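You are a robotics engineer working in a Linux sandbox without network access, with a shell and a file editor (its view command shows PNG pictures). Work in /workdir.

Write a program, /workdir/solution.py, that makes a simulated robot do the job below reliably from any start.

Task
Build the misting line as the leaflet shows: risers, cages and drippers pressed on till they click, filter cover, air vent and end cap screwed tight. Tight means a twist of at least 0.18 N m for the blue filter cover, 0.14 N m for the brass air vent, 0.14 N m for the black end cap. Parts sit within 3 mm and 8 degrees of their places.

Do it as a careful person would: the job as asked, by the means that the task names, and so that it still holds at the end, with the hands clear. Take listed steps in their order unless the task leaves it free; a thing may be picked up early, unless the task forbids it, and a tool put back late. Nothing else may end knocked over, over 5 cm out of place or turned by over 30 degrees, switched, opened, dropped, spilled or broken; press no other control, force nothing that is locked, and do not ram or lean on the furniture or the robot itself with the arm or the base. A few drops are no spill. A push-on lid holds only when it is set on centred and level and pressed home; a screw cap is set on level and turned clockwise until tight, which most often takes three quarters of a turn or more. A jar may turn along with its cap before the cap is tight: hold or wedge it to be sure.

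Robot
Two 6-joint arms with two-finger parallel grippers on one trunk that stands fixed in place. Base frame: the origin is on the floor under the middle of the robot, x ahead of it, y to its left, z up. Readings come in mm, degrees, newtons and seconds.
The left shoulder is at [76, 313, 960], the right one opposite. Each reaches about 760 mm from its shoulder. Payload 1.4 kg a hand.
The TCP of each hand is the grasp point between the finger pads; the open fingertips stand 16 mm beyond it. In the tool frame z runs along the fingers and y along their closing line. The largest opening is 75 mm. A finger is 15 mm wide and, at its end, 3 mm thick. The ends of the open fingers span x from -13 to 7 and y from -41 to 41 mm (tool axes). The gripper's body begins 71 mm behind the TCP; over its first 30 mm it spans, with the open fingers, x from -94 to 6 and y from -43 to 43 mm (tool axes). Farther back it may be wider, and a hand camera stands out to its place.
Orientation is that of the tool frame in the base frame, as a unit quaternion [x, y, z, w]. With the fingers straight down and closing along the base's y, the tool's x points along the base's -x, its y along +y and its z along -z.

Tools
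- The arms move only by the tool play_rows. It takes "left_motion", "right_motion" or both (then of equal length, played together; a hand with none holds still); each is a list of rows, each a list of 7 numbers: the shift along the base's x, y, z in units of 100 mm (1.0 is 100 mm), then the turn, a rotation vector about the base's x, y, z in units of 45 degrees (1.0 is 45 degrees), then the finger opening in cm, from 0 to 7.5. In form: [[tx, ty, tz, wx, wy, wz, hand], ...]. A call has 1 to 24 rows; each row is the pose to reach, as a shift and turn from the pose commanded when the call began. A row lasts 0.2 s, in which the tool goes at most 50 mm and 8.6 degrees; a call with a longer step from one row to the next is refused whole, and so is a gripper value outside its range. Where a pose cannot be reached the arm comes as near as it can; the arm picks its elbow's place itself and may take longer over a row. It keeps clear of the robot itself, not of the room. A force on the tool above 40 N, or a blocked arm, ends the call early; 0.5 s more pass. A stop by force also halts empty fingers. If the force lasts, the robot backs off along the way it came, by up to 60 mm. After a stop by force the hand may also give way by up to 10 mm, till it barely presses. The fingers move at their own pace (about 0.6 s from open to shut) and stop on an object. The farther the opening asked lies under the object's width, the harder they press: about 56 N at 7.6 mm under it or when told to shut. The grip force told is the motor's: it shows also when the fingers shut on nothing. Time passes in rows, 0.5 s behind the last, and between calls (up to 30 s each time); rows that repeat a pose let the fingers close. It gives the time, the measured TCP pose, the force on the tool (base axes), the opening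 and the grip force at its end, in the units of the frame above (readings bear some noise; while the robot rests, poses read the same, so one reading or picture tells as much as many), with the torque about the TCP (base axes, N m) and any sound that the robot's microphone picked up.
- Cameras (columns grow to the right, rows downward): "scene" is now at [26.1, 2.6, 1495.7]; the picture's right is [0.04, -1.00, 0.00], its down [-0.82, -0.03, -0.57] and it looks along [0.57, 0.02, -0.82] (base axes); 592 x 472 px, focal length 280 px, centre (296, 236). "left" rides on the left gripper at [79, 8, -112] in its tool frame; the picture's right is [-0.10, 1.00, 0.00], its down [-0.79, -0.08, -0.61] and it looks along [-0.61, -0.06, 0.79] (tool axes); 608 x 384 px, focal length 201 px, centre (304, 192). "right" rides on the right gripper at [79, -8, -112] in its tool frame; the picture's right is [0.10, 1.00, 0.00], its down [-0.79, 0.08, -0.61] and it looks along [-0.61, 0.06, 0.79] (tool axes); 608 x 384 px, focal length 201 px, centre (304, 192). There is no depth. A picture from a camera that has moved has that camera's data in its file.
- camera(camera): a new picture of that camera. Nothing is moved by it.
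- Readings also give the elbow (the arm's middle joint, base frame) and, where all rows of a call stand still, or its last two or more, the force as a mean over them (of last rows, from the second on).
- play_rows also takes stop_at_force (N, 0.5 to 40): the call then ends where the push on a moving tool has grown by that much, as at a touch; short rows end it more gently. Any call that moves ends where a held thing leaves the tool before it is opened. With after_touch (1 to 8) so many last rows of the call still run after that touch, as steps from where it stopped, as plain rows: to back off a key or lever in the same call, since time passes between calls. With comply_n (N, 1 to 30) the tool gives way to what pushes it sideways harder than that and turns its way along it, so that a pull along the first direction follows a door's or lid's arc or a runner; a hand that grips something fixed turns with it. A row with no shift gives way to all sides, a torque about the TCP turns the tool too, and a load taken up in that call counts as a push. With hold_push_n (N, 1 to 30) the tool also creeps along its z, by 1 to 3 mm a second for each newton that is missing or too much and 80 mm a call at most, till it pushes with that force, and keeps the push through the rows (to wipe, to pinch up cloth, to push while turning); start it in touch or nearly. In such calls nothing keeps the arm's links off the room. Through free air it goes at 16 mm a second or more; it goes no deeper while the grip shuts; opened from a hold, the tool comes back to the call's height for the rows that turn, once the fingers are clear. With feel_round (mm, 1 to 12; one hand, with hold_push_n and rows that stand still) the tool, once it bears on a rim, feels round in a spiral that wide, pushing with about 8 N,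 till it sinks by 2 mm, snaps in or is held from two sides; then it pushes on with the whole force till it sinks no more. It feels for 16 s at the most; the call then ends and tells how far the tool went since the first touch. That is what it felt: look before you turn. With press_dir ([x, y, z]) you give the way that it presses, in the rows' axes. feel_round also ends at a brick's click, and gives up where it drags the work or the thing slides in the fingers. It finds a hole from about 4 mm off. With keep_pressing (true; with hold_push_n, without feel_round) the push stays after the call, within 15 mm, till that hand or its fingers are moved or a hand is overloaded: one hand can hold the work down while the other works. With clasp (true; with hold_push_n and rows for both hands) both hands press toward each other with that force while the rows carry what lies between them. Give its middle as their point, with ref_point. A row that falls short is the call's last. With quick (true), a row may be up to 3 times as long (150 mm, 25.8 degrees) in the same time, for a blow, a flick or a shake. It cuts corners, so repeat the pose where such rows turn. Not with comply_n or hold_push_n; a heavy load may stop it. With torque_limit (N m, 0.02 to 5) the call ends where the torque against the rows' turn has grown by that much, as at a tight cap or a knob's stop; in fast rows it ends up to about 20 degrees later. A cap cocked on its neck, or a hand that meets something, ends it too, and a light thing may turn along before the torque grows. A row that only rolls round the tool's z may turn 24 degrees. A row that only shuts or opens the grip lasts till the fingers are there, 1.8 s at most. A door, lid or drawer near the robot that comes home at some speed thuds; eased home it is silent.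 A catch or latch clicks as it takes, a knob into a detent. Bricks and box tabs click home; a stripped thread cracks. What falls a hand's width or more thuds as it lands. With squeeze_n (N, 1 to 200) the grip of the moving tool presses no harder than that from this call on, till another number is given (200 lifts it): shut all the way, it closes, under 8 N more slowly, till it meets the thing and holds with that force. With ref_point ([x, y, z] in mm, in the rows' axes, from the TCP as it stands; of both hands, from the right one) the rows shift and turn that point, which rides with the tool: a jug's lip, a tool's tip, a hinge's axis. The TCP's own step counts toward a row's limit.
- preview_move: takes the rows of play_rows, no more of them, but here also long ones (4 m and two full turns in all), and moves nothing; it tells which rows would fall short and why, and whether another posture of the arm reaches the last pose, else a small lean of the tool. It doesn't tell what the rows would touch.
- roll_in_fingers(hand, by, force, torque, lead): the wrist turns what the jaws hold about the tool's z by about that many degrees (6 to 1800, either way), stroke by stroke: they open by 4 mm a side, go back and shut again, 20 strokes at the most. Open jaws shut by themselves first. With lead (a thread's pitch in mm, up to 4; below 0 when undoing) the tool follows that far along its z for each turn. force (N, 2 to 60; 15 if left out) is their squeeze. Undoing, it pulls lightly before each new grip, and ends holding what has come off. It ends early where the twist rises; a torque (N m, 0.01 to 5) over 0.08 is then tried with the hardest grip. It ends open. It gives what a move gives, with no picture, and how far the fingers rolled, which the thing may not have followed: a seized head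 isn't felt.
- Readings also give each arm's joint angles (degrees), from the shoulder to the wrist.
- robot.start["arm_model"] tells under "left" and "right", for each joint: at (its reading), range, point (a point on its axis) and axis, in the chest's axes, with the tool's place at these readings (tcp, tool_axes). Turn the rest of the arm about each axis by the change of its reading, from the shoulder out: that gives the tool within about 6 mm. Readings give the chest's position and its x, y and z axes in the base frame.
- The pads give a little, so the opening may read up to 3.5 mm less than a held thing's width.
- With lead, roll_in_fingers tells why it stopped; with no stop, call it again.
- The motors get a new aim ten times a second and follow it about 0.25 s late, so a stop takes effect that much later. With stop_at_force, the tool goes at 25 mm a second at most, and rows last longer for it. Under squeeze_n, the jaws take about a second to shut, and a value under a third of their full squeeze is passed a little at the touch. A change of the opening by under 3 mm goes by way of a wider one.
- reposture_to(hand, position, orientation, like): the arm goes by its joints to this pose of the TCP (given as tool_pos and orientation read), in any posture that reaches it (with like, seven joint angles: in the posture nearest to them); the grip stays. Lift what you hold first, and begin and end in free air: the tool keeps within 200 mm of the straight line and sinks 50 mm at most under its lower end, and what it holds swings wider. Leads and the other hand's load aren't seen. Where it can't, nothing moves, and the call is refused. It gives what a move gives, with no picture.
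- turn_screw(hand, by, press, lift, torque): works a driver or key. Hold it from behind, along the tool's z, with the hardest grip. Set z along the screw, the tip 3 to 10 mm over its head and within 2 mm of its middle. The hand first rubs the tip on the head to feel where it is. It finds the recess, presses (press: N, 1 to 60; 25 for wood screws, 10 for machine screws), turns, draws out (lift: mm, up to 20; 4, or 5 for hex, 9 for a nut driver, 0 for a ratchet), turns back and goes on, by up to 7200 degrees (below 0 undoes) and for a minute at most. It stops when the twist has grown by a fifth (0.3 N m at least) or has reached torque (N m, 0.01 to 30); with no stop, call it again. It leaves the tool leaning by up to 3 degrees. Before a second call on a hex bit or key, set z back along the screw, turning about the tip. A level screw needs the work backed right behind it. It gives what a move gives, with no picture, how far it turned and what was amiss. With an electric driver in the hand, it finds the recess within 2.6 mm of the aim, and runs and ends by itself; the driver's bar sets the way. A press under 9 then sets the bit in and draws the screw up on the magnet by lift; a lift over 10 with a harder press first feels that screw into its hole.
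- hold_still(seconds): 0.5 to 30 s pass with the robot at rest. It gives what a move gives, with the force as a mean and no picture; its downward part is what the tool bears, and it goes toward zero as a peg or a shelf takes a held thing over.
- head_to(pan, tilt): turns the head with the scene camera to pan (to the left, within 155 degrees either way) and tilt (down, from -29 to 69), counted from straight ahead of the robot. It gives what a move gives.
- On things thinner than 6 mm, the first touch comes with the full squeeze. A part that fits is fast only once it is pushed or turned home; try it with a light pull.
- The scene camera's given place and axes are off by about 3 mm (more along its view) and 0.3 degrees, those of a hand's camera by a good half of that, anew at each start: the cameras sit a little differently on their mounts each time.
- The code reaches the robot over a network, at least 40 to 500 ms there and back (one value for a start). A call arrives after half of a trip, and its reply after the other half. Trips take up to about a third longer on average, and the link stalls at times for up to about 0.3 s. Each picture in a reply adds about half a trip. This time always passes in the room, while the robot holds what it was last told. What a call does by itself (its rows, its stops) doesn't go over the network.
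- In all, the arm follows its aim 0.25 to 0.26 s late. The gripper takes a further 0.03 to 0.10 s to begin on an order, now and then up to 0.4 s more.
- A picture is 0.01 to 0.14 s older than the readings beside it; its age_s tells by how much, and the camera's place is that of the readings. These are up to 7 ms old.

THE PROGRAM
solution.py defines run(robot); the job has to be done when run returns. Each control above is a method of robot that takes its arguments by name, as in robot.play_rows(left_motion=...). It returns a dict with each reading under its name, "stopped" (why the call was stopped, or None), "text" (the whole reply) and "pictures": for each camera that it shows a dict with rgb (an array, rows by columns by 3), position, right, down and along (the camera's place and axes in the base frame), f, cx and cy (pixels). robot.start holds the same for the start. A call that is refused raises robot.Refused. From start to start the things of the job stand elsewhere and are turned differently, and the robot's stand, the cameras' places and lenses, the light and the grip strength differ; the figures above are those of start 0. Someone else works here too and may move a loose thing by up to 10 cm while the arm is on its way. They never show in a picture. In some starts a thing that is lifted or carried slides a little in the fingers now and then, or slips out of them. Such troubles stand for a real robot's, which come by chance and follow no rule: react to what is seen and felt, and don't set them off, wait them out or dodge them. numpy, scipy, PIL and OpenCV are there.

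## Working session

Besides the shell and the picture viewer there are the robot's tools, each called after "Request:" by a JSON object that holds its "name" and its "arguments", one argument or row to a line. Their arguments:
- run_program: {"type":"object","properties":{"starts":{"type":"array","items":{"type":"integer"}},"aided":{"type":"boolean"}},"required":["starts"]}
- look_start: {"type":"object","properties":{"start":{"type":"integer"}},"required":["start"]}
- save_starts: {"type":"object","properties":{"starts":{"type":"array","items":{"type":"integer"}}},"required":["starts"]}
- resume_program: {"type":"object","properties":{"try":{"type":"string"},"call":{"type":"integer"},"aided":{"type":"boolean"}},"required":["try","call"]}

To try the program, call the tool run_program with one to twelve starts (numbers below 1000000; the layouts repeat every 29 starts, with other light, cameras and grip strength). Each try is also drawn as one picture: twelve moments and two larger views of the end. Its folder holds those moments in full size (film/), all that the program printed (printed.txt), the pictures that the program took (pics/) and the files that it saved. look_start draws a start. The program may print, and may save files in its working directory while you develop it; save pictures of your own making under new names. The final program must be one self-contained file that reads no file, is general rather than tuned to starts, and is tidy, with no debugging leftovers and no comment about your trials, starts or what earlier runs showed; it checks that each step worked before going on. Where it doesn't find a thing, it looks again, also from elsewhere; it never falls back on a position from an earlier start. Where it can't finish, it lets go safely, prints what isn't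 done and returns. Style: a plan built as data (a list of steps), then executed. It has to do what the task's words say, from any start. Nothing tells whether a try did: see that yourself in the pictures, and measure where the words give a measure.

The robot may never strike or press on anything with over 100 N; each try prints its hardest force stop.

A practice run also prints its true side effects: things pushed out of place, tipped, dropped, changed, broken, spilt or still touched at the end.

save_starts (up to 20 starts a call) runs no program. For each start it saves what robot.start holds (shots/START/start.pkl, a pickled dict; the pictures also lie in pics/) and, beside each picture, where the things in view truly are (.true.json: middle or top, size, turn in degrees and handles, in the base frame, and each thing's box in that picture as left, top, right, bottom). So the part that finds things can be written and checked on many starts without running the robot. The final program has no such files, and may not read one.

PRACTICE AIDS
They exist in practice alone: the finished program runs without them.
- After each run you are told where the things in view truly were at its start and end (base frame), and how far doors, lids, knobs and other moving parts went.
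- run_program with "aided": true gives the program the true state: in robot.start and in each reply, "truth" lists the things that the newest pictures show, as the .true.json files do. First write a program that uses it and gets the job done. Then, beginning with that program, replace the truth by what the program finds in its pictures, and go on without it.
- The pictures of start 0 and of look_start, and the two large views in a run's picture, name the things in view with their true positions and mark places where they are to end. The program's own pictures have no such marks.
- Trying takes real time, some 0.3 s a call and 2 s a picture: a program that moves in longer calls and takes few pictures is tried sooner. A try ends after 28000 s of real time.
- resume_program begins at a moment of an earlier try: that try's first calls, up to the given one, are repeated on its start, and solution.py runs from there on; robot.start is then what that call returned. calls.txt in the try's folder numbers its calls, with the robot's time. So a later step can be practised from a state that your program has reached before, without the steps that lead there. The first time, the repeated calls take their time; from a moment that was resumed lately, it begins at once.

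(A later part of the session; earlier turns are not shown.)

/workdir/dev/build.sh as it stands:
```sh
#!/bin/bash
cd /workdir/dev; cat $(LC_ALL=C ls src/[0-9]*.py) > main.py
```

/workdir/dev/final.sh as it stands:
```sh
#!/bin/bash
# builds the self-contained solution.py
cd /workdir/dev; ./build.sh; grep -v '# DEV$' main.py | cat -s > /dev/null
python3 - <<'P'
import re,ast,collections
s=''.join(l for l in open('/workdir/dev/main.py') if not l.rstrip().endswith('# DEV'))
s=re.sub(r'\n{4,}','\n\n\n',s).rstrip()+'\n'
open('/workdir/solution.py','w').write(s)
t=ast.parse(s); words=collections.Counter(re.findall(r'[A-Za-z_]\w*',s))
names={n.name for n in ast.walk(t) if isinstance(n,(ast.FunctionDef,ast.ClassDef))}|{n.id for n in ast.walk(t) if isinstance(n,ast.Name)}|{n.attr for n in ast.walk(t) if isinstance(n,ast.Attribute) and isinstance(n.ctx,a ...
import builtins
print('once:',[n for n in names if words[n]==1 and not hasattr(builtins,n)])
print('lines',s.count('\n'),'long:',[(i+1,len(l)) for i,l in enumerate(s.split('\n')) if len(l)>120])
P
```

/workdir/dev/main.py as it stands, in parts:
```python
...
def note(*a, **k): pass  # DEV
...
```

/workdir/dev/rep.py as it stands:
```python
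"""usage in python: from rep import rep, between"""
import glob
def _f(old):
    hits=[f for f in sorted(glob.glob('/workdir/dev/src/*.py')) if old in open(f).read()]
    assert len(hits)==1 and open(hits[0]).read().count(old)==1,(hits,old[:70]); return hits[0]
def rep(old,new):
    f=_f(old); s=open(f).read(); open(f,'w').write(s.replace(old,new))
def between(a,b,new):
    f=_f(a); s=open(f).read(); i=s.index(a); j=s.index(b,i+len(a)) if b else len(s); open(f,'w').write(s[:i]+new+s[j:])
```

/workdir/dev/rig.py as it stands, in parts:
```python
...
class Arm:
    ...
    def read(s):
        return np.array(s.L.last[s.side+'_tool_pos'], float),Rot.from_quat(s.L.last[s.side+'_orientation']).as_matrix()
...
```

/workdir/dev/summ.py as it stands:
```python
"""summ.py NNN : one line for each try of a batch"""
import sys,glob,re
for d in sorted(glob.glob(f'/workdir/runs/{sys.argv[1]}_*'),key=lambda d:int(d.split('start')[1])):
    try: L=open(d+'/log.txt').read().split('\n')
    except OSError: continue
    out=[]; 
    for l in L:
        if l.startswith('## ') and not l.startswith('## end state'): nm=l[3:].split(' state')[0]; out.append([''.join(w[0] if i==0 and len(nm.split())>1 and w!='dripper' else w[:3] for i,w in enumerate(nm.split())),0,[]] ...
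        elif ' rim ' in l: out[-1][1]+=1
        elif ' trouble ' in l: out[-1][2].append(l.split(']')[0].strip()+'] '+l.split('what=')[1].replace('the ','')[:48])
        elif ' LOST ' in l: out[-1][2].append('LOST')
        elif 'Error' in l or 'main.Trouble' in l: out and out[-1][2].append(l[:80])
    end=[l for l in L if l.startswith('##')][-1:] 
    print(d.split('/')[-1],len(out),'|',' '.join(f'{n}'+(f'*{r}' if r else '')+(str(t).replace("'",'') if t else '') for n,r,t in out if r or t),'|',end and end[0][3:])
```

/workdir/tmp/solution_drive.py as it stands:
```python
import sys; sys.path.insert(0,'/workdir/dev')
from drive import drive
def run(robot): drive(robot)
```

View /workdir/runs/038_start1023/film.png

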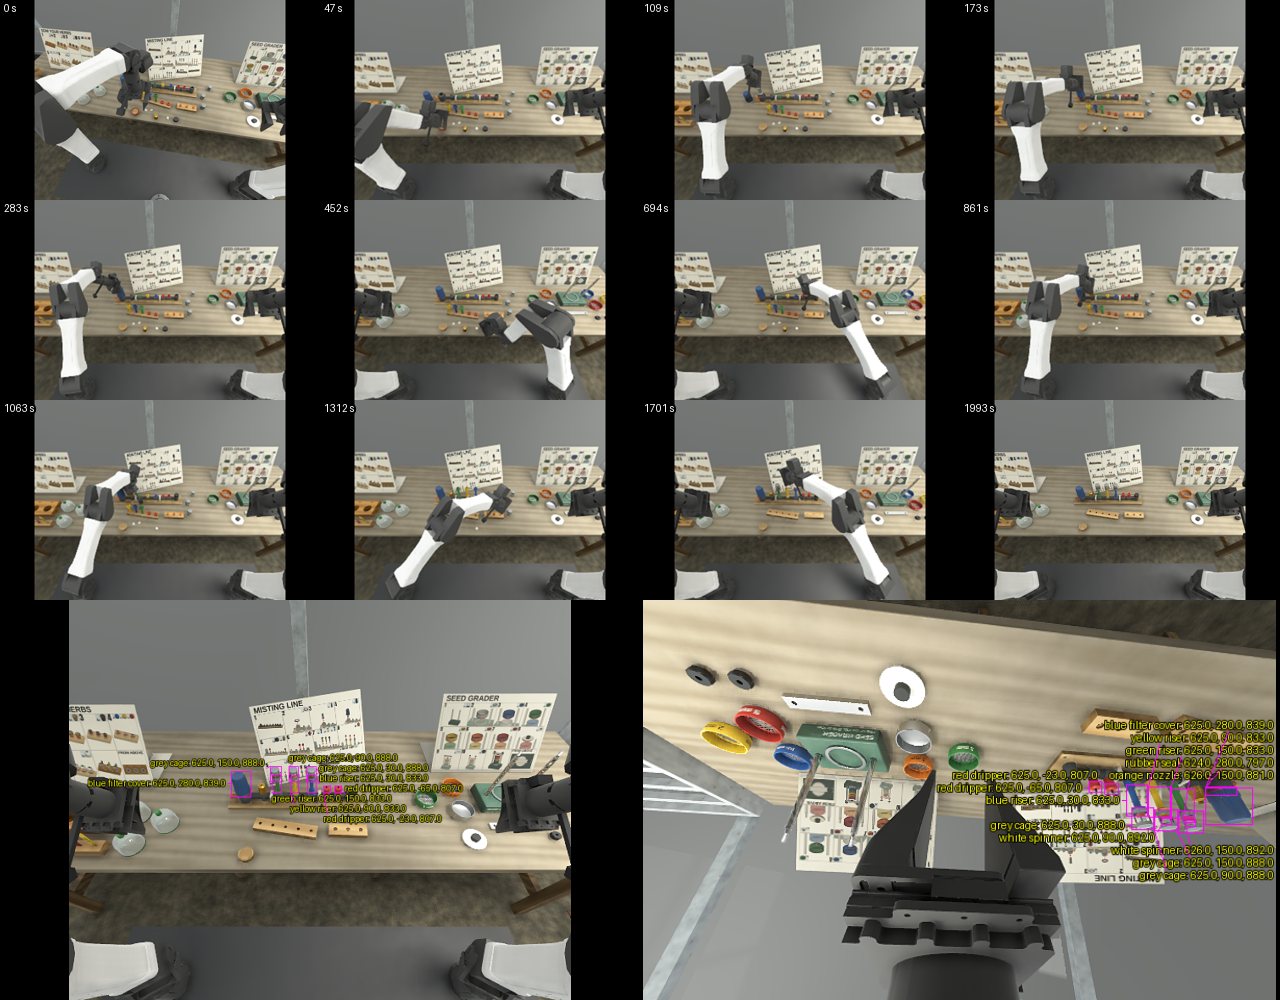

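```bash
cd /workdir; ls runs/038_start1023/film; for s in 1018 1021 1022 1023 1024 1025 1027 1028 1029 1031 1032 1034; do python3 - <<P
import re
L=open('runs/038_start$s/log.txt').read().split('\n'); out=[]; cur=None; last=None; turned=None
for l in L:
    if l.startswith('## '):
        if last: out.append(f'{cur}:{turned}deg {last}')
        cur=l[3:].split(' state')[0]; last=None
    if ' tighten ' in l: last=l.split('torque=')[1].split(']')[0].split()[-1]
    if ' turn ' in l: turned=l.split('turned=')[1].split('.')[0]
print($s,out, 'crack' in ' '.join(L))
P
done
```

```text
00_0s.png
01_47s.png
02_109s.png
03_173s.png
04_283s.png
05_452s.png
06_694s.png
07_861s.png
08_1063s.png
09_1312s.png
10_1701s.png
11_1993s.png
1018 ['cover:1092deg 0.72', 'end cap:1094deg 0.48', 'vent:1086deg 0.6'] False
1021 ['cover:1094deg 0.59', 'end cap:1079deg 0.8', 'vent:1106deg 0.45'] False
1022 ['cover:1106deg 0.53', 'end cap:1083deg 0.5', 'vent:1093deg 0.45'] False
1023 ['cover:1093deg 0.65', 'end cap:1085deg 1.1', 'vent:1084deg 0.59'] False
1024 ['cover:1112deg 0.77', 'end cap:1088deg 0.56', 'vent:1082deg 0.5'] False
1025 ['cover:1095deg 0.55', 'end cap:1086deg 0.55', 'vent:1087deg 0.6'] False
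1027 ['cover:1092deg 0.57', 'end cap:1079deg 0.59', 'vent:1108deg 0.46'] False
1028 ['cover:1095deg 0.52', 'end cap:1085deg 0.66', 'vent:1086deg 0.49'] False
1029 ['cover:1103deg 0.62', 'end cap:1080deg 0.63', 'vent:1084deg 0.61'] False
1031 ['cover:1091deg 0.51', 'end cap:1088deg 0.59', 'vent:1092deg 0.54'] False
1032 ['cover:1094deg 0.5', 'end cap:1082deg 0.69', 'vent:1086deg 0.45'] False
1034 ['cover:1094deg 0.86', 'end cap:1081deg 0.64', 'vent:1089deg 0.55'] False
```

```bash
cd /workdir/dev; python3 - <<'P'
from rep import rep, between
rep('''        note('put back', part=part)  # DEV
        if part.home:''','''        note('put back', part=part)  # DEV
        if part.home and part.home[0].known:''')
P
./final.sh; cp ../solution.py ../tmp/final_v2a.py; cp ../tmp/solution_drive.py ../solution.py
```

```text
once: []
lines 1989 long: []
```

Request:
{"name": "run_program", "arguments": {
  "starts": [2048,2050,2051,2052,2053,2054,2030,2031,2032,2034,2035,2041]
}}

```text
start 2048: the program ran to its end; ended at 2011 s after 1090 calls; force stops 0; side effects: none; picture: runs/039_start2048/film.png
truly, at the start (base frame, mm): orange nozzle middle [499.0, -85.0, 768.0], turned -57.0 degrees; white spinner middle [463.0, 79.0, 745.0], turned -59.0 degrees; orange nozzle middle [523.0, -121.0, 768.0], turned -57.0 degrees; white spinner middle [462.0, -17.0, 745.0], turned -108.0 degrees; orange nozzle middle [546.0, -157.0, 768.0], turned -57.0 degrees; white spinner middle [398.0, -16.0, 745.0], turned -111.0 degrees; filter screen middle [545.0, 369.0, 775.0], turned -58.0 degrees; rubber seal middle [519.0, 277.0, 758.0], turned -103.0 degrees; green riser middle [537.0, 100.0, 790.0], turned -99.0 degrees; grey cage middle [473.0, -257.0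, 761.0], turned -51.0 degrees; yellow riser middle [552.0, 189.0, 790.0], turned -99.0 degrees; grey cage middle [585.0, -247.0, 761.0], turned -76.0 degrees; blue riser middle [545.0, 144.0, 790.0], turned -99.0 degrees; grey cage middle [672.0, -225.0, 761.0], turned -68.0 degrees; red dripper middle [530.0, 56.0, 764.0], turned -99.0 degrees; red dripper middle [522.0, 11.0, 764.0], turned -99.0 degrees
truly, at the end (base frame, mm): orange nozzle middle [626.0, 40.0, 881.0], turned -42.0 degrees; white spinner middle [626.0, 40.0, 892.0], turned -56.0 degrees; orange nozzle middle [626.0, 100.0, 881.0], turned -36.0 degrees; white spinner middle [626.0, -19.0, 892.0], turned -117.0 degrees; orange nozzle middle [626.0, -20.0, 881.0], turned -48.0 degrees; white spinner middle [626.0, 100.0, 892.0], turned -90.0 degrees; rubber seal middle [624.0, 230.0, 797.0], turned -108.0 degrees; green riser middle [625.0, 100.0, 833.0], turned -97.0 degrees; grey cage middle [625.0, 100.0, 888.0], turned -17.0 degrees; yellow riser middle [625.0, 40.0, 833.0], turned -111.0 degrees; grey cage middle [625.0, 40.0, 888.0], turned -51.0 degrees; blue riser middle [625.0, -20.0, 833.0], turned -116.0 degrees; grey cage middle [625.0, -20.0, 888.0], turned -60.0 degrees; red dripper middle [625.0, -115.0, 807.0], turned -126.0 degrees; red dripper middle [625.0, -73.0, 807.0], turned -111.0 degrees; blue filter cover middle [625.0, 230.0, 839.0], turned -104.0 degrees

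start 2050: the program ran to its end; ended at 2539 s after 1184 calls; force stops 0; side effects: none; picture: runs/039_start2050/film.png
truly, at the start (base frame, mm): orange nozzle middle [512.0, -107.0, 768.0], turned -97.0 degrees; white spinner middle [553.0, -8.0, 745.0], turned -72.0 degrees; orange nozzle middle [507.0, -150.0, 768.0], turned -97.0 degrees; white spinner middle [383.0, 79.0, 745.0], turned -84.0 degrees; orange nozzle middle [502.0, -192.0, 768.0], turned -97.0 degrees; white spinner middle [410.0, -88.0, 745.0], turned -116.0 degrees; filter screen middle [493.0, 331.0, 775.0], turned -77.0 degrees; rubber seal middle [467.0, 254.0, 758.0], turned -107.0 degrees; green riser middle [495.0, 79.0, 790.0], turned -95.0 degrees; grey cage middle [435.0, -250.0, 761.0], turned -120.0 degrees; yellow riser middle [503.0, 168.0, 790.0], turned -95.0 degrees; grey cage middle [595.0, -238.0, 761.0], turned -97.0 degrees; blue riser middle [499.0, 123.0, 790.0], turned -95.0 degrees; grey cage middle [662.0, -239.0, 761.0], turned -88.0 degrees; red dripper middle [491.0, 34.0, 764.0], turned -95.0 degrees; red dripper middle [487.0, -11.0, 764.0], turned -95.0 degrees
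truly, at the end (base frame, mm): orange nozzle middle [625.0, 100.0, 881.0], turned -74.0 degrees; white spinner middle [626.0, 39.0, 892.0], turned -63.0 degrees; orange nozzle middle [625.0, 40.0, 881.0], turned -77.0 degrees; white spinner middle [626.0, -20.0, 892.0], turned -108.0 degrees; orange nozzle middle [626.0, -20.0, 881.0], turned -83.0 degrees; white spinner middle [625.0, 100.0, 892.0], turned -95.0 degrees; rubber seal middle [625.0, 230.0, 797.0], turned -108.0 degrees; green riser middle [625.0, 100.0, 833.0], turned -89.0 degrees; grey cage middle [625.0, 100.0, 888.0], turned -80.0 degrees; yellow riser middle [625.0, 40.0, 833.0], turned -104.0 degrees; grey cage middle [625.0, -20.0, 888.0], turned -77.0 degrees; blue riser middle [625.0, -20.0, 833.0], turned -112.0 degrees; grey cage middle [625.0, 40.0, 888.0], turned -64.0 degrees; red dripper middle [625.0, -115.0, 807.0], turned -122.0 degrees; red dripper middle [625.0, -73.0, 807.0], turned -107.0 degrees; blue filter cover middle [625.0, 230.0, 839.0], turned -121.0 degrees
blue spinner: the spinner isn't where it was

start 2051: the program ran to its end; ended at 1767 s after 974 calls; force stops 0; side effects: none; picture: runs/039_start2051/film.png
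truly, at the start (base frame, mm): orange nozzle middle [457.0, -129.0, 768.0], turned -95.0 degrees; white spinner middle [346.0, 91.0, 745.0], turned -115.0 degrees; orange nozzle middle [453.0, -171.0, 768.0], turned -95.0 degrees; white spinner middle [377.0, 9.0, 745.0], turned -68.0 degrees; orange nozzle middle [449.0, -214.0, 768.0], turned -95.0 degrees; white spinner middle [331.0, -65.0, 745.0], turned -111.0 degrees; filter screen middle [369.0, 263.0, 775.0], turned -119.0 degrees; rubber seal middle [439.0, 222.0, 758.0], turned -89.0 degrees; green riser middle [480.0, 45.0, 790.0], turned -80.0 degrees; grey cage middle [358.0, -216.0, 761.0], turned -126.0 degrees; yellow riser middle [463.0, 133.0, 790.0], turned -80.0 degrees; grey cage middle [644.0, -230.0, 761.0], turned -60.0 degrees; blue riser middle [472.0, 89.0, 790.0], turned -80.0 degrees; grey cage middle [553.0, -329.0, 761.0], turned -95.0 degrees; red dripper middle [488.0, 0.0, 764.0], turned -80.0 degrees; red dripper middle [496.0, -44.0, 764.0], turned -80.0 degrees
truly, at the end (base frame, mm): orange nozzle middle [575.0, 50.0, 881.0], turned -75.0 degrees; white spinner middle [575.0, -70.0, 892.0], turned -146.0 degrees; orange nozzle middle [574.0, -70.0, 881.0], turned -89.0 degrees; white spinner middle [575.0, -10.0, 892.0], turned -82.0 degrees; orange nozzle middle [575.0, -10.0, 881.0], turned -79.0 degrees; white spinner middle [575.0, 50.0, 892.0], turned -84.0 degrees; rubber seal middle [574.0, 180.0, 797.0], turned -91.0 degrees; green riser middle [575.0, 50.0, 833.0], turned -74.0 degrees; grey cage middle [575.0, 50.0, 888.0], turned -91.0 degrees; yellow riser middle [575.0, -10.0, 833.0], turned -98.0 degrees; grey cage middle [575.0, -70.0, 888.0], turned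 -42.0 degrees; blue riser middle [575.0, -70.0, 833.0], turned -99.0 degrees; grey cage middle [575.0, -10.0, 888.0], turned -62.0 degrees; red dripper middle [575.0, -165.0, 807.0], turned -155.0 degrees; red dripper middle [575.0, -123.0, 807.0], turned -91.0 degrees; blue filter cover middle [575.0, 180.0, 839.0], turned -118.0 degrees

start 2052: the program ran to its end; ended at 1896 s after 1013 calls; force stops 0; side effects: none; picture: runs/039_start2052/film.png
truly, at the start (base frame, mm): orange nozzle middle [493.0, -92.0, 768.0], turned -75.0 degrees; white spinner middle [378.0, 102.0, 745.0], turned -91.0 degrees; orange nozzle middle [504.0, -134.0, 768.0], turned -75.0 degrees; white spinner middle [447.0, 140.0, 745.0], turned -82.0 degrees; orange nozzle middle [515.0, -175.0, 768.0], turned -75.0 degrees; white spinner middle [381.0, -19.0, 745.0], turned -81.0 degrees; filter screen middle [413.0, 229.0, 775.0], turned -88.0 degrees; rubber seal middle [504.0, 272.0, 758.0], turned -111.0 degrees; green riser middle [507.0, 70.0, 790.0], turned -87.0 degrees; grey cage middle [421.0, -190.0, 761.0], turned -97.0 degrees; yellow riser middle [502.0, 160.0, 790.0], turned -87.0 degrees; grey cage middle [540.0, -303.0, 761.0], turned -124.0 degrees; blue riser middle [505.0, 115.0, 790.0], turned -87.0 degrees; grey cage middle [734.0, -295.0, 761.0], turned -92.0 degrees; red dripper middle [509.0, 26.0, 764.0], turned -87.0 degrees; red dripper middle [512.0, -19.0, 764.0], turned -87.0 degrees
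truly, at the end (base frame, mm): orange nozzle middle [625.0, 40.0, 881.0], turned -58.0 degrees; white spinner middle [625.0, 41.0, 892.0], turned -82.0 degrees; orange nozzle middle [625.0, 100.0, 881.0], turned -52.0 degrees; white spinner middle [625.0, -21.0, 892.0], turned -105.0 degrees; orange nozzle middle [625.0, -21.0, 881.0], turned -64.0 degrees; white spinner middle [626.0, 99.0, 892.0], turned -56.0 degrees; rubber seal middle [625.0, 229.0, 797.0], turned -114.0 degrees; green riser middle [625.0, 100.0, 833.0], turned -81.0 degrees; grey cage middle [625.0, 100.0, 888.0], turned -62.0 degrees; yellow riser middle [625.0, 40.0, 833.0], turned -95.0 degrees; grey cage middle [625.0, 40.0, 888.0], turned -92.0 degrees; blue riser middle [625.0, -20.0, 833.0], turned -105.0 degrees; grey cage middle [625.0, -20.0, 888.0], turned -65.0 degrees; red dripper middle [625.0, -115.0, 807.0], turned -112.0 degrees; red dripper middle [625.0, -73.0, 807.0], turned -98.0 degrees; blue filter cover middle [625.0, 230.0, 839.0], turned -77.0 degrees

start 2053: the program ran to its end; ended at 1946 s after 1037 calls; force stops 0; side effects: none; picture: runs/039_start2053/film.png
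truly, at the start (base frame, mm): orange nozzle middle [517.0, -62.0, 768.0], turned -105.0 degrees; white spinner middle [444.0, 110.0, 745.0], turned -106.0 degrees; orange nozzle middle [506.0, -104.0, 768.0], turned -105.0 degrees; white spinner middle [425.0, 48.0, 745.0], turned -89.0 degrees; orange nozzle middle [495.0, -145.0, 768.0], turned -105.0 degrees; white spinner middle [442.0, -24.0, 745.0], turned -89.0 degrees; filter screen middle [555.0, 304.0, 775.0], turned -104.0 degrees; rubber seal middle [413.0, 195.0, 758.0], turned -123.0 degrees; green riser middle [536.0, 97.0, 790.0], turned -96.0 degrees; grey cage middle [477.0, -299.0, 761.0], turned -65.0 degrees; yellow riser middle [546.0, 186.0, 790.0], turned -96.0 degrees; grey cage middle [710.0, -289.0, 761.0], turned -54.0 degrees; blue riser middle [541.0, 141.0, 790.0], turned -96.0 degrees; grey cage middle [641.0, -280.0, 761.0], turned -57.0 degrees; red dripper middle [532.0, 52.0, 764.0], turned -96.0 degrees; red dripper middle [527.0, 7.0, 764.0], turned -96.0 degrees
truly, at the end (base frame, mm): orange nozzle middle [626.0, -20.0, 881.0], turned -104.0 degrees; orange nozzle middle [625.0, 40.0, 881.0], turned -88.0 degrees; white spinner middle [626.0, 41.0, 892.0], turned -80.0 degrees; orange nozzle middle [626.0, 100.0, 881.0], turned -79.0 degrees; white spinner middle [626.0, 99.0, 892.0], turned -56.0 degrees; rubber seal middle [625.0, 230.0, 797.0], turned -114.0 degrees; green riser middle [625.0, 100.0, 833.0], turned -94.0 degrees; grey cage middle [625.0, 100.0, 888.0], turned -29.0 degrees; yellow riser middle [625.0, 40.0, 833.0], turned -108.0 degrees; grey cage middle [625.0, 40.0, 888.0], turned -24.0 degrees; blue riser middle [625.0, -20.0, 833.0], turned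 -111.0 degrees; grey cage middle [625.0, -20.0, 888.0], turned -33.0 degrees; red dripper middle [625.0, -115.0, 807.0], turned -122.0 degrees; red dripper middle [625.0, -73.0, 807.0], turned -103.0 degrees; blue filter cover middle [625.0, 230.0, 839.0], turned -97.0 degrees; brass air vent middle [625.0, 158.0, 814.0], turned -66.0 degrees
green spinner: the left arm was stopped: stopped in row 2 (left hand): the held thing left the tool; the commanded pose is now the measured one

start 2054: the program ran to its end; ended at 2045 s after 1090 calls; force stops 0; side effects: none; picture: runs/039_start2054/film.png
truly, at the start (base frame, mm): orange nozzle middle [519.0, -89.0, 768.0], turned -102.0 degrees; white spinner middle [392.0, 44.0, 745.0], turned -99.0 degrees; orange nozzle middle [510.0, -132.0, 768.0], turned -102.0 degrees; white spinner middle [383.0, 89.0, 745.0], turned -78.0 degrees; orange nozzle middle [501.0, -174.0, 768.0], turned -102.0 degrees; white spinner middle [554.0, 47.0, 745.0], turned -68.0 degrees; filter screen middle [574.0, 309.0, 775.0], turned -118.0 degrees; rubber seal middle [505.0, 249.0, 758.0], turned -108.0 degrees; green riser middle [500.0, 75.0, 790.0], turned -89.0 degrees; grey cage middle [471.0, -240.0, 761.0], turned -94.0 degrees; yellow riser middle [498.0, 165.0, 790.0], turned -89.0 degrees; grey cage middle [540.0, -240.0, 761.0], turned -123.0 degrees; blue riser middle [499.0, 120.0, 790.0], turned -89.0 degrees; grey cage middle [675.0, -285.0, 761.0], turned -105.0 degrees; red dripper middle [502.0, 30.0, 764.0], turned -89.0 degrees; red dripper middle [503.0, -15.0, 764.0], turned -89.0 degrees
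truly, at the end (base frame, mm): orange nozzle middle [625.0, -20.0, 881.0], turned -102.0 degrees; white spinner middle [626.0, 100.0, 892.0], turned -81.0 degrees; orange nozzle middle [625.0, 100.0, 881.0], turned -77.0 degrees; white spinner middle [625.0, -20.0, 892.0], turned -73.0 degrees; orange nozzle middle [625.0, 40.0, 881.0], turned -81.0 degrees; white spinner middle [626.0, 40.0, 892.0], turned -92.0 degrees; rubber seal middle [625.0, 230.0, 797.0], turned -109.0 degrees; green riser middle [625.0, 100.0, 833.0], turned -82.0 degrees; grey cage middle [625.0, 100.0, 888.0], turned -59.0 degrees; yellow riser middle [625.0, 40.0, 833.0], turned -97.0 degrees; grey cage middle [625.0, 40.0, 888.0], turned -97.0 degrees; blue riser middle [625.0, -20.0, 833.0], turned -96.0 degrees; grey cage middle [625.0, -20.0, 888.0], turned -79.0 degrees; red dripper middle [625.0, -115.0, 807.0], turned -114.0 degrees; red dripper middle [625.0, -73.0, 807.0], turned -102.0 degrees; blue filter cover middle [625.0, 230.0, 839.0], turned -106.0 degrees
blue spinner: the spinner isn't where it was

start 2030: the program ran to its end; ended at 1935 s after 1043 calls; force stops 0; side effects: none; picture: runs/039_start2030/film.png
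truly, at the start (base frame, mm): orange nozzle middle [513.0, -68.0, 768.0], turned -105.0 degrees; white spinner middle [406.0, 112.0, 745.0], turned -91.0 degrees; orange nozzle middle [502.0, -110.0, 768.0], turned -105.0 degrees; white spinner middle [388.0, 33.0, 745.0], turned -104.0 degrees; orange nozzle middle [491.0, -151.0, 768.0], turned -105.0 degrees; white spinner middle [430.0, 24.0, 745.0], turned -83.0 degrees; filter screen middle [544.0, 381.0, 775.0], turned -108.0 degrees; rubber seal middle [475.0, 265.0, 758.0], turned -81.0 degrees; green riser middle [495.0, 96.0, 790.0], turned -98.0 degrees; grey cage middle [418.0, -250.0, 761.0], turned -77.0 degrees; yellow riser middle [508.0, 186.0, 790.0], turned -98.0 degrees; grey cage middle [585.0, -282.0, 761.0], turned -56.0 degrees; blue riser middle [502.0, 141.0, 790.0], turned -98.0 degrees; grey cage middle [664.0, -252.0, 761.0], turned -77.0 degrees; red dripper middle [489.0, 52.0, 764.0], turned -98.0 degrees; red dripper middle [482.0, 7.0, 764.0], turned -98.0 degrees
truly, at the end (base frame, mm): orange nozzle middle [626.0, -20.0, 881.0], turned -107.0 degrees; white spinner middle [626.0, -21.0, 892.0], turned -115.0 degrees; orange nozzle middle [626.0, 40.0, 881.0], turned -88.0 degrees; white spinner middle [626.0, 101.0, 892.0], turned -84.0 degrees; orange nozzle middle [625.0, 100.0, 881.0], turned -79.0 degrees; white spinner middle [626.0, 40.0, 892.0], turned -71.0 degrees; rubber seal middle [625.0, 229.0, 797.0], turned -89.0 degrees; green riser middle [625.0, 100.0, 833.0], turned -94.0 degrees; grey cage middle [625.0, 100.0, 888.0], turned -39.0 degrees; yellow riser middle [625.0, 40.0, 833.0], turned -109.0 degrees; grey cage middle [625.0, 40.0, 888.0], turned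 -28.0 degrees; blue riser middle [625.0, -20.0, 833.0], turned -117.0 degrees; grey cage middle [625.0, -20.0, 888.0], turned -54.0 degrees; red dripper middle [625.0, -115.0, 807.0], turned -160.0 degrees; red dripper middle [625.0, -73.0, 807.0], turned -112.0 degrees; blue filter cover middle [625.0, 230.0, 839.0], turned -113.0 degrees
vent: the vent isn't where it was

start 2031: the program ran to its end; ended at 2137 s after 1075 calls; force stops 0; side effects: none; picture: runs/039_start2031/film.png
truly, at the start (base frame, mm): orange nozzle middle [552.0, -110.0, 768.0], turned -116.0 degrees; white spinner middle [414.0, 91.0, 745.0], turned -78.0 degrees; orange nozzle middle [533.0, -148.0, 768.0], turned -116.0 degrees; white spinner middle [406.0, 160.0, 745.0], turned -116.0 degrees; orange nozzle middle [514.0, -187.0, 768.0], turned -116.0 degrees; white spinner middle [432.0, 12.0, 745.0], turned -95.0 degrees; filter screen middle [489.0, 341.0, 775.0], turned -86.0 degrees; rubber seal middle [513.0, 277.0, 758.0], turned -88.0 degrees; green riser middle [496.0, 82.0, 790.0], turned -99.0 degrees; grey cage middle [415.0, -183.0, 761.0], turned -106.0 degrees; yellow riser middle [509.0, 171.0, 790.0], turned -99.0 degrees; grey cage middle [599.0, -278.0, 761.0], turned -65.0 degrees; blue riser middle [502.0, 126.0, 790.0], turned -99.0 degrees; grey cage middle [711.0, -186.0, 761.0], turned -68.0 degrees; red dripper middle [489.0, 37.0, 764.0], turned -99.0 degrees; red dripper middle [482.0, -7.0, 764.0], turned -99.0 degrees
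truly, at the end (base frame, mm): orange nozzle middle [625.0, 100.0, 881.0], turned -99.0 degrees; white spinner middle [626.0, 40.0, 892.0], turned -72.0 degrees; orange nozzle middle [626.0, 40.0, 881.0], turned -95.0 degrees; white spinner middle [626.0, -20.0, 892.0], turned -146.0 degrees; orange nozzle middle [626.0, -20.0, 881.0], turned -103.0 degrees; white spinner middle [625.0, 99.0, 892.0], turned -79.0 degrees; rubber seal middle [625.0, 230.0, 797.0], turned -117.0 degrees; green riser middle [625.0, 100.0, 833.0], turned -92.0 degrees; grey cage middle [625.0, 100.0, 888.0], turned -74.0 degrees; yellow riser middle [625.0, 40.0, 833.0], turned -106.0 degrees; grey cage middle [625.0, 40.0, 888.0], turned -37.0 degrees; blue riser middle [625.0, -20.0, 833.0], turned -116.0 degrees; grey cage middle [625.0, -20.0, 888.0], turned -40.0 degrees; red dripper middle [625.0, -115.0, 807.0], turned -126.0 degrees; red dripper middle [625.0, -73.0, 807.0], turned -112.0 degrees; blue filter cover middle [625.0, 230.0, 839.0], turned -141.0 degrees

start 2032: the program ran to its end; ended at 2260 s after 1103 calls; force stops 0; side effects: none; picture: runs/039_start2032/film.png
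truly, at the start (base frame, mm): orange nozzle middle [502.0, -115.0, 768.0], turned -66.0 degrees; white spinner middle [416.0, 104.0, 745.0], turned -100.0 degrees; orange nozzle middle [520.0, -154.0, 768.0], turned -66.0 degrees; white spinner middle [417.0, 42.0, 745.0], turned -87.0 degrees; orange nozzle middle [537.0, -194.0, 768.0], turned -66.0 degrees; white spinner middle [482.0, -48.0, 745.0], turned -115.0 degrees; filter screen middle [552.0, 381.0, 775.0], turned -98.0 degrees; rubber seal middle [458.0, 277.0, 758.0], turned -130.0 degrees; green riser middle [507.0, 98.0, 790.0], turned -78.0 degrees; grey cage middle [400.0, -185.0, 761.0], turned -94.0 degrees; yellow riser middle [488.0, 185.0, 790.0], turned -78.0 degrees; grey cage middle [573.0, -298.0, 761.0], turned -58.0 degrees; blue riser middle [497.0, 142.0, 790.0], turned -78.0 degrees; grey cage middle [780.0, -279.0, 761.0], turned -100.0 degrees; red dripper middle [517.0, 54.0, 764.0], turned -78.0 degrees; red dripper middle [526.0, 10.0, 764.0], turned -78.0 degrees
truly, at the end (base frame, mm): orange nozzle middle [625.0, 100.0, 881.0], turned -47.0 degrees; white spinner middle [626.0, -20.0, 892.0], turned -131.0 degrees; orange nozzle middle [626.0, 40.0, 881.0], turned -43.0 degrees; white spinner middle [626.0, 39.0, 892.0], turned -74.0 degrees; orange nozzle middle [626.0, -20.0, 881.0], turned -52.0 degrees; white spinner middle [625.0, 100.0, 892.0], turned -93.0 degrees; rubber seal middle [624.0, 230.0, 797.0], turned -133.0 degrees; green riser middle [625.0, 100.0, 833.0], turned -74.0 degrees; grey cage middle [625.0, 100.0, 888.0], turned -57.0 degrees; yellow riser middle [625.0, 40.0, 833.0], turned -88.0 degrees; grey cage middle [625.0, 40.0, 888.0], turned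 -26.0 degrees; blue riser middle [625.0, -20.0, 833.0], turned -97.0 degrees; grey cage middle [625.0, -20.0, 888.0], turned -75.0 degrees; red dripper middle [625.0, -115.0, 807.0], turned -124.0 degrees; red dripper middle [625.0, -73.0, 807.0], turned -91.0 degrees; blue filter cover middle [625.0, 230.0, 839.0], turned -79.0 degrees
green spinner: the left arm was stopped: stopped in row 1 (left hand): the held thing left the tool; the commanded pose is now the measured one
blue spinner: the spinner isn't where it was

start 2034: the program ran to its end; ended at 2039 s after 1028 calls; force stops 0; side effects: none; picture: runs/039_start2034/film.png
truly, at the start (base frame, mm): orange nozzle middle [509.0, -102.0, 768.0], turned -98.0 degrees; white spinner middle [450.0, 137.0, 745.0], turned -96.0 degrees; orange nozzle middle [503.0, -145.0, 768.0], turned -98.0 degrees; white spinner middle [439.0, 43.0, 745.0], turned -66.0 degrees; orange nozzle middle [496.0, -188.0, 768.0], turned -98.0 degrees; white spinner middle [450.0, -17.0, 745.0], turned -79.0 degrees; filter screen middle [570.0, 262.0, 775.0], turned -77.0 degrees; rubber seal middle [505.0, 277.0, 758.0], turned -95.0 degrees; green riser middle [499.0, 100.0, 790.0], turned -90.0 degrees; grey cage middle [403.0, -243.0, 761.0], turned -95.0 degrees; yellow riser middle [500.0, 190.0, 790.0], turned -90.0 degrees; grey cage middle [455.0, -270.0, 761.0], turned -130.0 degrees; blue riser middle [499.0, 145.0, 790.0], turned -90.0 degrees; grey cage middle [784.0, -182.0, 761.0], turned -62.0 degrees; red dripper middle [499.0, 55.0, 764.0], turned -90.0 degrees; red dripper middle [499.0, 10.0, 764.0], turned -90.0 degrees
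truly, at the end (base frame, mm): orange nozzle middle [626.0, 40.0, 881.0], turned -81.0 degrees; white spinner middle [625.0, -20.0, 892.0], turned -118.0 degrees; orange nozzle middle [625.0, 100.0, 881.0], turned -73.0 degrees; white spinner middle [626.0, 40.0, 892.0], turned -57.0 degrees; orange nozzle middle [625.0, -20.0, 881.0], turned -82.0 degrees; white spinner middle [626.0, 100.0, 892.0], turned -59.0 degrees; rubber seal middle [624.0, 230.0, 797.0], turned -99.0 degrees; green riser middle [625.0, 100.0, 833.0], turned -87.0 degrees; grey cage middle [625.0, 100.0, 888.0], turned -55.0 degrees; yellow riser middle [625.0, 40.0, 833.0], turned -101.0 degrees; grey cage middle [625.0, 40.0, 888.0], turned -104.0 degrees; blue riser middle [625.0, -20.0, 833.0], turned -109.0 degrees; grey cage middle [625.0, -20.0, 888.0], turned -51.0 degrees; red dripper middle [625.0, -115.0, 807.0], turned -124.0 degrees; red dripper middle [625.0, -73.0, 807.0], turned -103.0 degrees; blue filter cover middle [625.0, 230.0, 839.0], turned -105.0 degrees

start 2035: the program ran to its end; ended at 2147 s after 1049 calls; force stops 0; side effects: none; picture: runs/039_start2035/film.png
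truly, at the start (base frame, mm): orange nozzle middle [487.0, -127.0, 768.0], turned -91.0 degrees; white spinner middle [389.0, 110.0, 745.0], turned -88.0 degrees; orange nozzle middle [487.0, -170.0, 768.0], turned -91.0 degrees; white spinner middle [446.0, 127.0, 745.0], turned -79.0 degrees; orange nozzle middle [486.0, -213.0, 768.0], turned -91.0 degrees; white spinner middle [390.0, -23.0, 745.0], turned -65.0 degrees; filter screen middle [551.0, 232.0, 775.0], turned -95.0 degrees; rubber seal middle [459.0, 283.0, 758.0], turned -91.0 degrees; green riser middle [522.0, 72.0, 790.0], turned -94.0 degrees; grey cage middle [454.0, -273.0, 761.0], turned -106.0 degrees; yellow riser middle [527.0, 162.0, 790.0], turned -94.0 degrees; grey cage middle [520.0, -301.0, 761.0], turned -79.0 degrees; blue riser middle [525.0, 117.0, 790.0], turned -94.0 degrees; grey cage middle [694.0, -177.0, 761.0], turned -117.0 degrees; red dripper middle [519.0, 27.0, 764.0], turned -94.0 degrees; red dripper middle [516.0, -18.0, 764.0], turned -94.0 degrees
truly, at the end (base frame, mm): orange nozzle middle [625.0, 40.0, 881.0], turned -70.0 degrees; white spinner middle [625.0, 41.0, 892.0], turned -83.0 degrees; orange nozzle middle [625.0, 100.0, 881.0], turned -62.0 degrees; white spinner middle [626.0, -21.0, 892.0], turned -101.0 degrees; orange nozzle middle [625.0, -21.0, 881.0], turned -75.0 degrees; white spinner middle [626.0, 100.0, 892.0], turned -40.0 degrees; rubber seal middle [625.0, 230.0, 797.0], turned -95.0 degrees; green riser middle [625.0, 100.0, 833.0], turned -89.0 degrees; grey cage middle [625.0, 100.0, 888.0], turned -71.0 degrees; yellow riser middle [625.0, 40.0, 833.0], turned -103.0 degrees; grey cage middle [625.0, 40.0, 888.0], turned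 -48.0 degrees; blue riser middle [625.0, -20.0, 833.0], turned -109.0 degrees; grey cage middle [625.0, -20.0, 888.0], turned -97.0 degrees; red dripper middle [625.0, -115.0, 807.0], turned -124.0 degrees; red dripper middle [625.0, -73.0, 807.0], turned -103.0 degrees; blue filter cover middle [625.0, 230.0, 839.0], turned -77.0 degrees

start 2041: the program ran to its end; ended at 2555 s after 1161 calls; force stops 0; side effects: none; picture: runs/039_start2041/film.png
truly, at the start (base frame, mm): orange nozzle middle [488.0, -83.0, 768.0], turned -77.0 degrees; white spinner middle [393.0, 13.0, 745.0], turned -80.0 degrees; orange nozzle middle [498.0, -125.0, 768.0], turned -77.0 degrees; white spinner middle [436.0, 88.0, 745.0], turned -58.0 degrees; orange nozzle middle [508.0, -166.0, 768.0], turned -77.0 degrees; white spinner middle [428.0, -29.0, 745.0], turned -65.0 degrees; filter screen middle [533.0, 218.0, 775.0], turned -128.0 degrees; rubber seal middle [414.0, 201.0, 758.0], turned -102.0 degrees; green riser middle [522.0, 70.0, 790.0], turned -70.0 degrees; grey cage middle [497.0, -290.0, 761.0], turned -126.0 degrees; yellow riser middle [491.0, 154.0, 790.0], turned -70.0 degrees; grey cage middle [581.0, -264.0, 761.0], turned -63.0 degrees; blue riser middle [507.0, 112.0, 790.0], turned -70.0 degrees; grey cage middle [766.0, -244.0, 761.0], turned -126.0 degrees; red dripper middle [538.0, 28.0, 764.0], turned -70.0 degrees; red dripper middle [554.0, -14.0, 764.0], turned -70.0 degrees
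truly, at the end (base frame, mm): orange nozzle middle [626.0, 40.0, 881.0], turned -61.0 degrees; white spinner middle [626.0, 39.0, 892.0], turned -64.0 degrees; orange nozzle middle [625.0, 100.0, 881.0], turned -52.0 degrees; orange nozzle middle [626.0, -20.0, 881.0], turned -60.0 degrees; white spinner middle [626.0, 101.0, 892.0], turned -44.0 degrees; rubber seal middle [624.0, 230.0, 797.0], turned -93.0 degrees; green riser middle [625.0, 100.0, 833.0], turned -64.0 degrees; grey cage middle [625.0, 100.0, 888.0], turned -90.0 degrees; yellow riser middle [625.0, 40.0, 833.0], turned -76.0 degrees; grey cage middle [625.0, 40.0, 888.0], turned -36.0 degrees; blue riser middle [625.0, -20.0, 833.0], turned -86.0 degrees; grey cage middle [625.0, -20.0, 888.0], turned -104.0 degrees; red dripper middle [625.0, -115.0, 807.0], turned -142.0 degrees; red dripper middle [625.0, -73.0, 807.0], turned -78.0 degrees; blue filter cover middle [625.0, 230.0, 839.0], turned -79.0 degrees; brass air vent middle [625.0, 158.0, 814.0], turned -69.0 degrees
```

```bash
cd /workdir/dev; cp ../tmp/final_v2a.py ../solution.py; python3 summ.py 039 | cut -c1-260; for s in 2053 2032; do sed -n '/## green spinner/,/## yellow spinner/p' ../runs/039_start$s/log.txt | cut -c1-190 | head -24; done; sed -n '/## blue spinner/,/## green cage/p' ../runs/039_start2053/log.txt | cut -c1-170
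```

```text
039_start2030 19 | sea*9 ven["[415] vent isnt where it was"] bris*2 gcag*1 | end state 1043 t=1934.6 real=1438 cpu=84
039_start2031 19 | gris*1 gcag*9 bcag*1 | end state 1075 t=2136.8 real=1553 cpu=88
039_start2032 19 | cov*1 gspi[[817] left arm was stopped: stopped in row 1 (left han, LOST] bspi["[907] spinner isnt where it was"] gcag*2 ycag*2 bcag*2 | end state 1103 t=2259.5 real=1718 cpu=94
039_start2034 19 | sea*5 cov*1 bris*2 ynoz*1 gcag*4 | end state 1028 t=2038.5 real=1519 cpu=84
039_start2035 19 | sea*4 cov*1 dri2*2 bnoz*1 gcag*1 bcag*2 | end state 1049 t=2146.8 real=1582 cpu=85
039_start2041 19 | sea*7 cov*1 bris*3 gcag*1 ycag*5 bcag*2 | end state 1161 t=2554.9 real=1856 cpu=86
039_start2048 19 | sea*5 cov*2 gcag*5 bcag*4 | end state 1090 t=2010.5 real=1528 cpu=88
039_start2050 19 | sea*2 cov*1 bris*1 bspi["[877] spinner isnt where it was"] gcag*12 ycag*6 bcag*1 | end state 1184 t=2538.6 real=1942 cpu=94
039_start2051 19 | dri1*1 ycag*2 | end state 974 t=1766.9 real=1354 cpu=76
039_start2052 19 | sea*4 ycag*2 bcag*1 | end state 1013 t=1895.6 real=1454 cpu=82
039_start2053 19 | cov*1 gspi[[775] left arm was stopped: stopped in row 2 (left han, LOST] gcag*1 ycag*3 bcag*2 | end state 1037 t=1946.0 real=1476 cpu=90
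039_start2054 19 | sea*6 cov*1 dri1*1 bspi["[907] spinner isnt where it was"] gcag*1 ycag*2 | end state 1090 t=2044.9 real=1585 cpu=97
## green spinner state 761 t=1532.8 real=1149 cpu=63
  [761] way arm=left cost=0.15 angles=[45.0 -39.9 -19.2] sign=0.71
  [764] hover part=spinner:0.77 moved=[0.01 0.01 -0]
  [769] around part=spinner:0.70 off=[-0.1 -0.38 -2.3]
  [770] rest off=[0.42 -0.04 -0.54] elbow=109.60
  [771] grip width=14.40
  [773] held part=spinner:0.67 width=14.40 shift=[-0.17 -0.18 0.05 0.12 -0.19 -0.12]
  [775] trouble step=green spinner what=the left arm was stopped: stopped in row 2 (left hand): the held thing left the tool; the commanded pose is now the measured one
  [775] LOST part=spinner:0.67 at=[445.3 -20.5 832.6]
  [786] examine spot=[442.7 -19.7 752.0] views=3 found=True fit=[0.61 1.5 1.3] foot=[442.5 -20.3 740.2] axis=[-0.01 -0.01 1.0]
  [792] verify scores=[0.84 0.88 0.88] foot=[441.9 -20.4 740.4] axis=[0.04 0.01 1.0]
  [792] way arm=left cost=0.15 angles=[45.0 -40.0 -19.2] sign=0.71
  [795] hover part=spinner:0.79 moved=[0.79 0.01 -0.01]
  [799] around part=spinner:0.71 off=[0.87 -0.43 -2.3]
  [801] rest off=[0.11 -0.26 -0.23] elbow=109.90
  [802] grip width=13.70
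  [804] held part=spinner:0.60 width=13.70 shift=[-0.19 0.18 0.11 -0.17 0.5 0.17]
  [807] held part=spinner:0.77 width=13.70 shift=[-0.02 -0.11 -0.03 0.34 -0.08 -0.34]
  [815] held part=spinner:0.46 width=13.70 shift=[-0.06 -0.03 0.02 -0.09 -0.28 0.09]
  [820] in aim=[0.55 0.26 5.9] nod=[-0.5 -0.22 1.2] at=[-0.87 1.2 -8.6] want=[0 0] force=[2.9 -1.3 0.9] elbow=62.60
  [823] push n=2 at=[0.72 1.4 -0.49] force=[-0.7 0.8 3.2] part=spinner:0.61
  [827] left part=spinner:0.75 at=[0.26 0.01 0.17] lean=[-0.93 -1.5]
## yellow spinner state 827 t=1641.9 real=1231 cpu=73
## green spinner state 800 t=1733.4 real=1303 cpu=69
  [800] way arm=left cost=0.10 angles=[45.0 -39.7 -19.6] sign=0.71
  [804] hover part=spinner:0.81 moved=[-0.01 -0 -0]
  [811] around part=spinner:0.64 off=[-0.62 -0.59 -0.52]
  [812] rest off=[-0.31 -0.41 0.14] elbow=99.80
  [813] grip width=14.00
  [815] held part=spinner:0.65 width=14.00 shift=[0.12 -0.08 0.08 -0.16 0.17 0.16]
  [817] trouble step=green spinner what=the left arm was stopped: stopped in row 1 (left hand): the held thing left the tool; the commanded pose is now the measured one
  [817] LOST part=spinner:0.65 at=[481.3 -48.1 829.0]
  [828] examine spot=[474.8 -43.3 752.0] views=3 found=True fit=[0.69 1.5 1.6] foot=[478.2 -45.4 740.4] axis=[-0 -0 1.0]
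  [834] verify scores=[0.87 0.87 0.89] foot=[478.0 -45.4 740.3] axis=[0.03 -0.01 1.0]
  [834] way arm=left cost=0.10 angles=[45.0 -39.6 -19.6] sign=0.71
  [838] hover part=spinner:0.75 moved=[0.48 0.13 -0.02]
  [843] around part=spinner:0.69 off=[-0.62 0.32 -2.5]
  [846] rest off=[0.21 0.5 -0.16] elbow=100.70
  [847] grip width=13.80
  [849] held part=spinner:0.65 width=13.80 shift=[0.21 0.03 0.17 0.06 0.08 -0.06]
  [852] held part=spinner:0.68 width=13.80 shift=[-0.11 -0.05 0.08 0.16 0.59 -0.15]
  [859] held part=spinner:0.57 width=13.80 shift=[-0.13 -0.08 0.18 -0.13 -0.15 0.13]
  [862] in aim=[0.85 0.31 6.4] nod=[-0.74 0.8 -7.5] at=[-0.74 0.8 -7.5] want=[0 0] force=[1.2 -0.8 0.2] elbow=70.60
  [865] push n=2 at=[-0.81 0.5 -0.56] force=[-0.6 0.8 2.7] part=spinner:0.30
  [869] left part=spinner:0.78 at=[-0.76 0.38 -0.25] lean=[-1.0 0.41]
## yellow spinner state 869 t=1863.6 real=1397 cpu=79
## blue spinner state 858 t=1684.4 real=1264 cpu=77
  [858] way arm=right cost=0.31 angles=[50.0 46.9 26.5] sign=0.77
  [862] hover part=spinner:0.78 moved=[-0.01 0 -0]
  [867] around part=spinner:0.60 off=[-0.37 -0.56 -1.5]
  [870] rest off=[0.22 -0.85 0.06] elbow=101.80
  [871] grip width=14.10
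  [873] held part=spinner:0.56 width=14.10 shift=[-0.19 -0.03 -0.04 0.05 0.18 -0.06]
  [876] held part=spinner:0.78 width=14.10 shift=[-0.01 -0.01 0.09 0.14 0.41 -0.17]
  [882] held part=spinner:0.79 width=14.10 shift=[-0.04 0 0.06 0.06 0.19 -0.07]
  [888] in aim=[0.79 -1.0 3.7] nod=[-1.1 -0.46 -2.9] at=[-1.4 -0.09 -8.6] want=[0 0] force=[2.5 2.0 1.7] elbow=69.40
  [891] push n=2 at=[0.7 0.9 0.07] force=[0.6 -0.1 3.2] part=spinner:0.72
  [895] left part=spinner:0.74 at=[0.3 0.23 0.19] lean=[1.4 -0.34]
## green cage state 895 t=1739.9 real=1307 cpu=80
```

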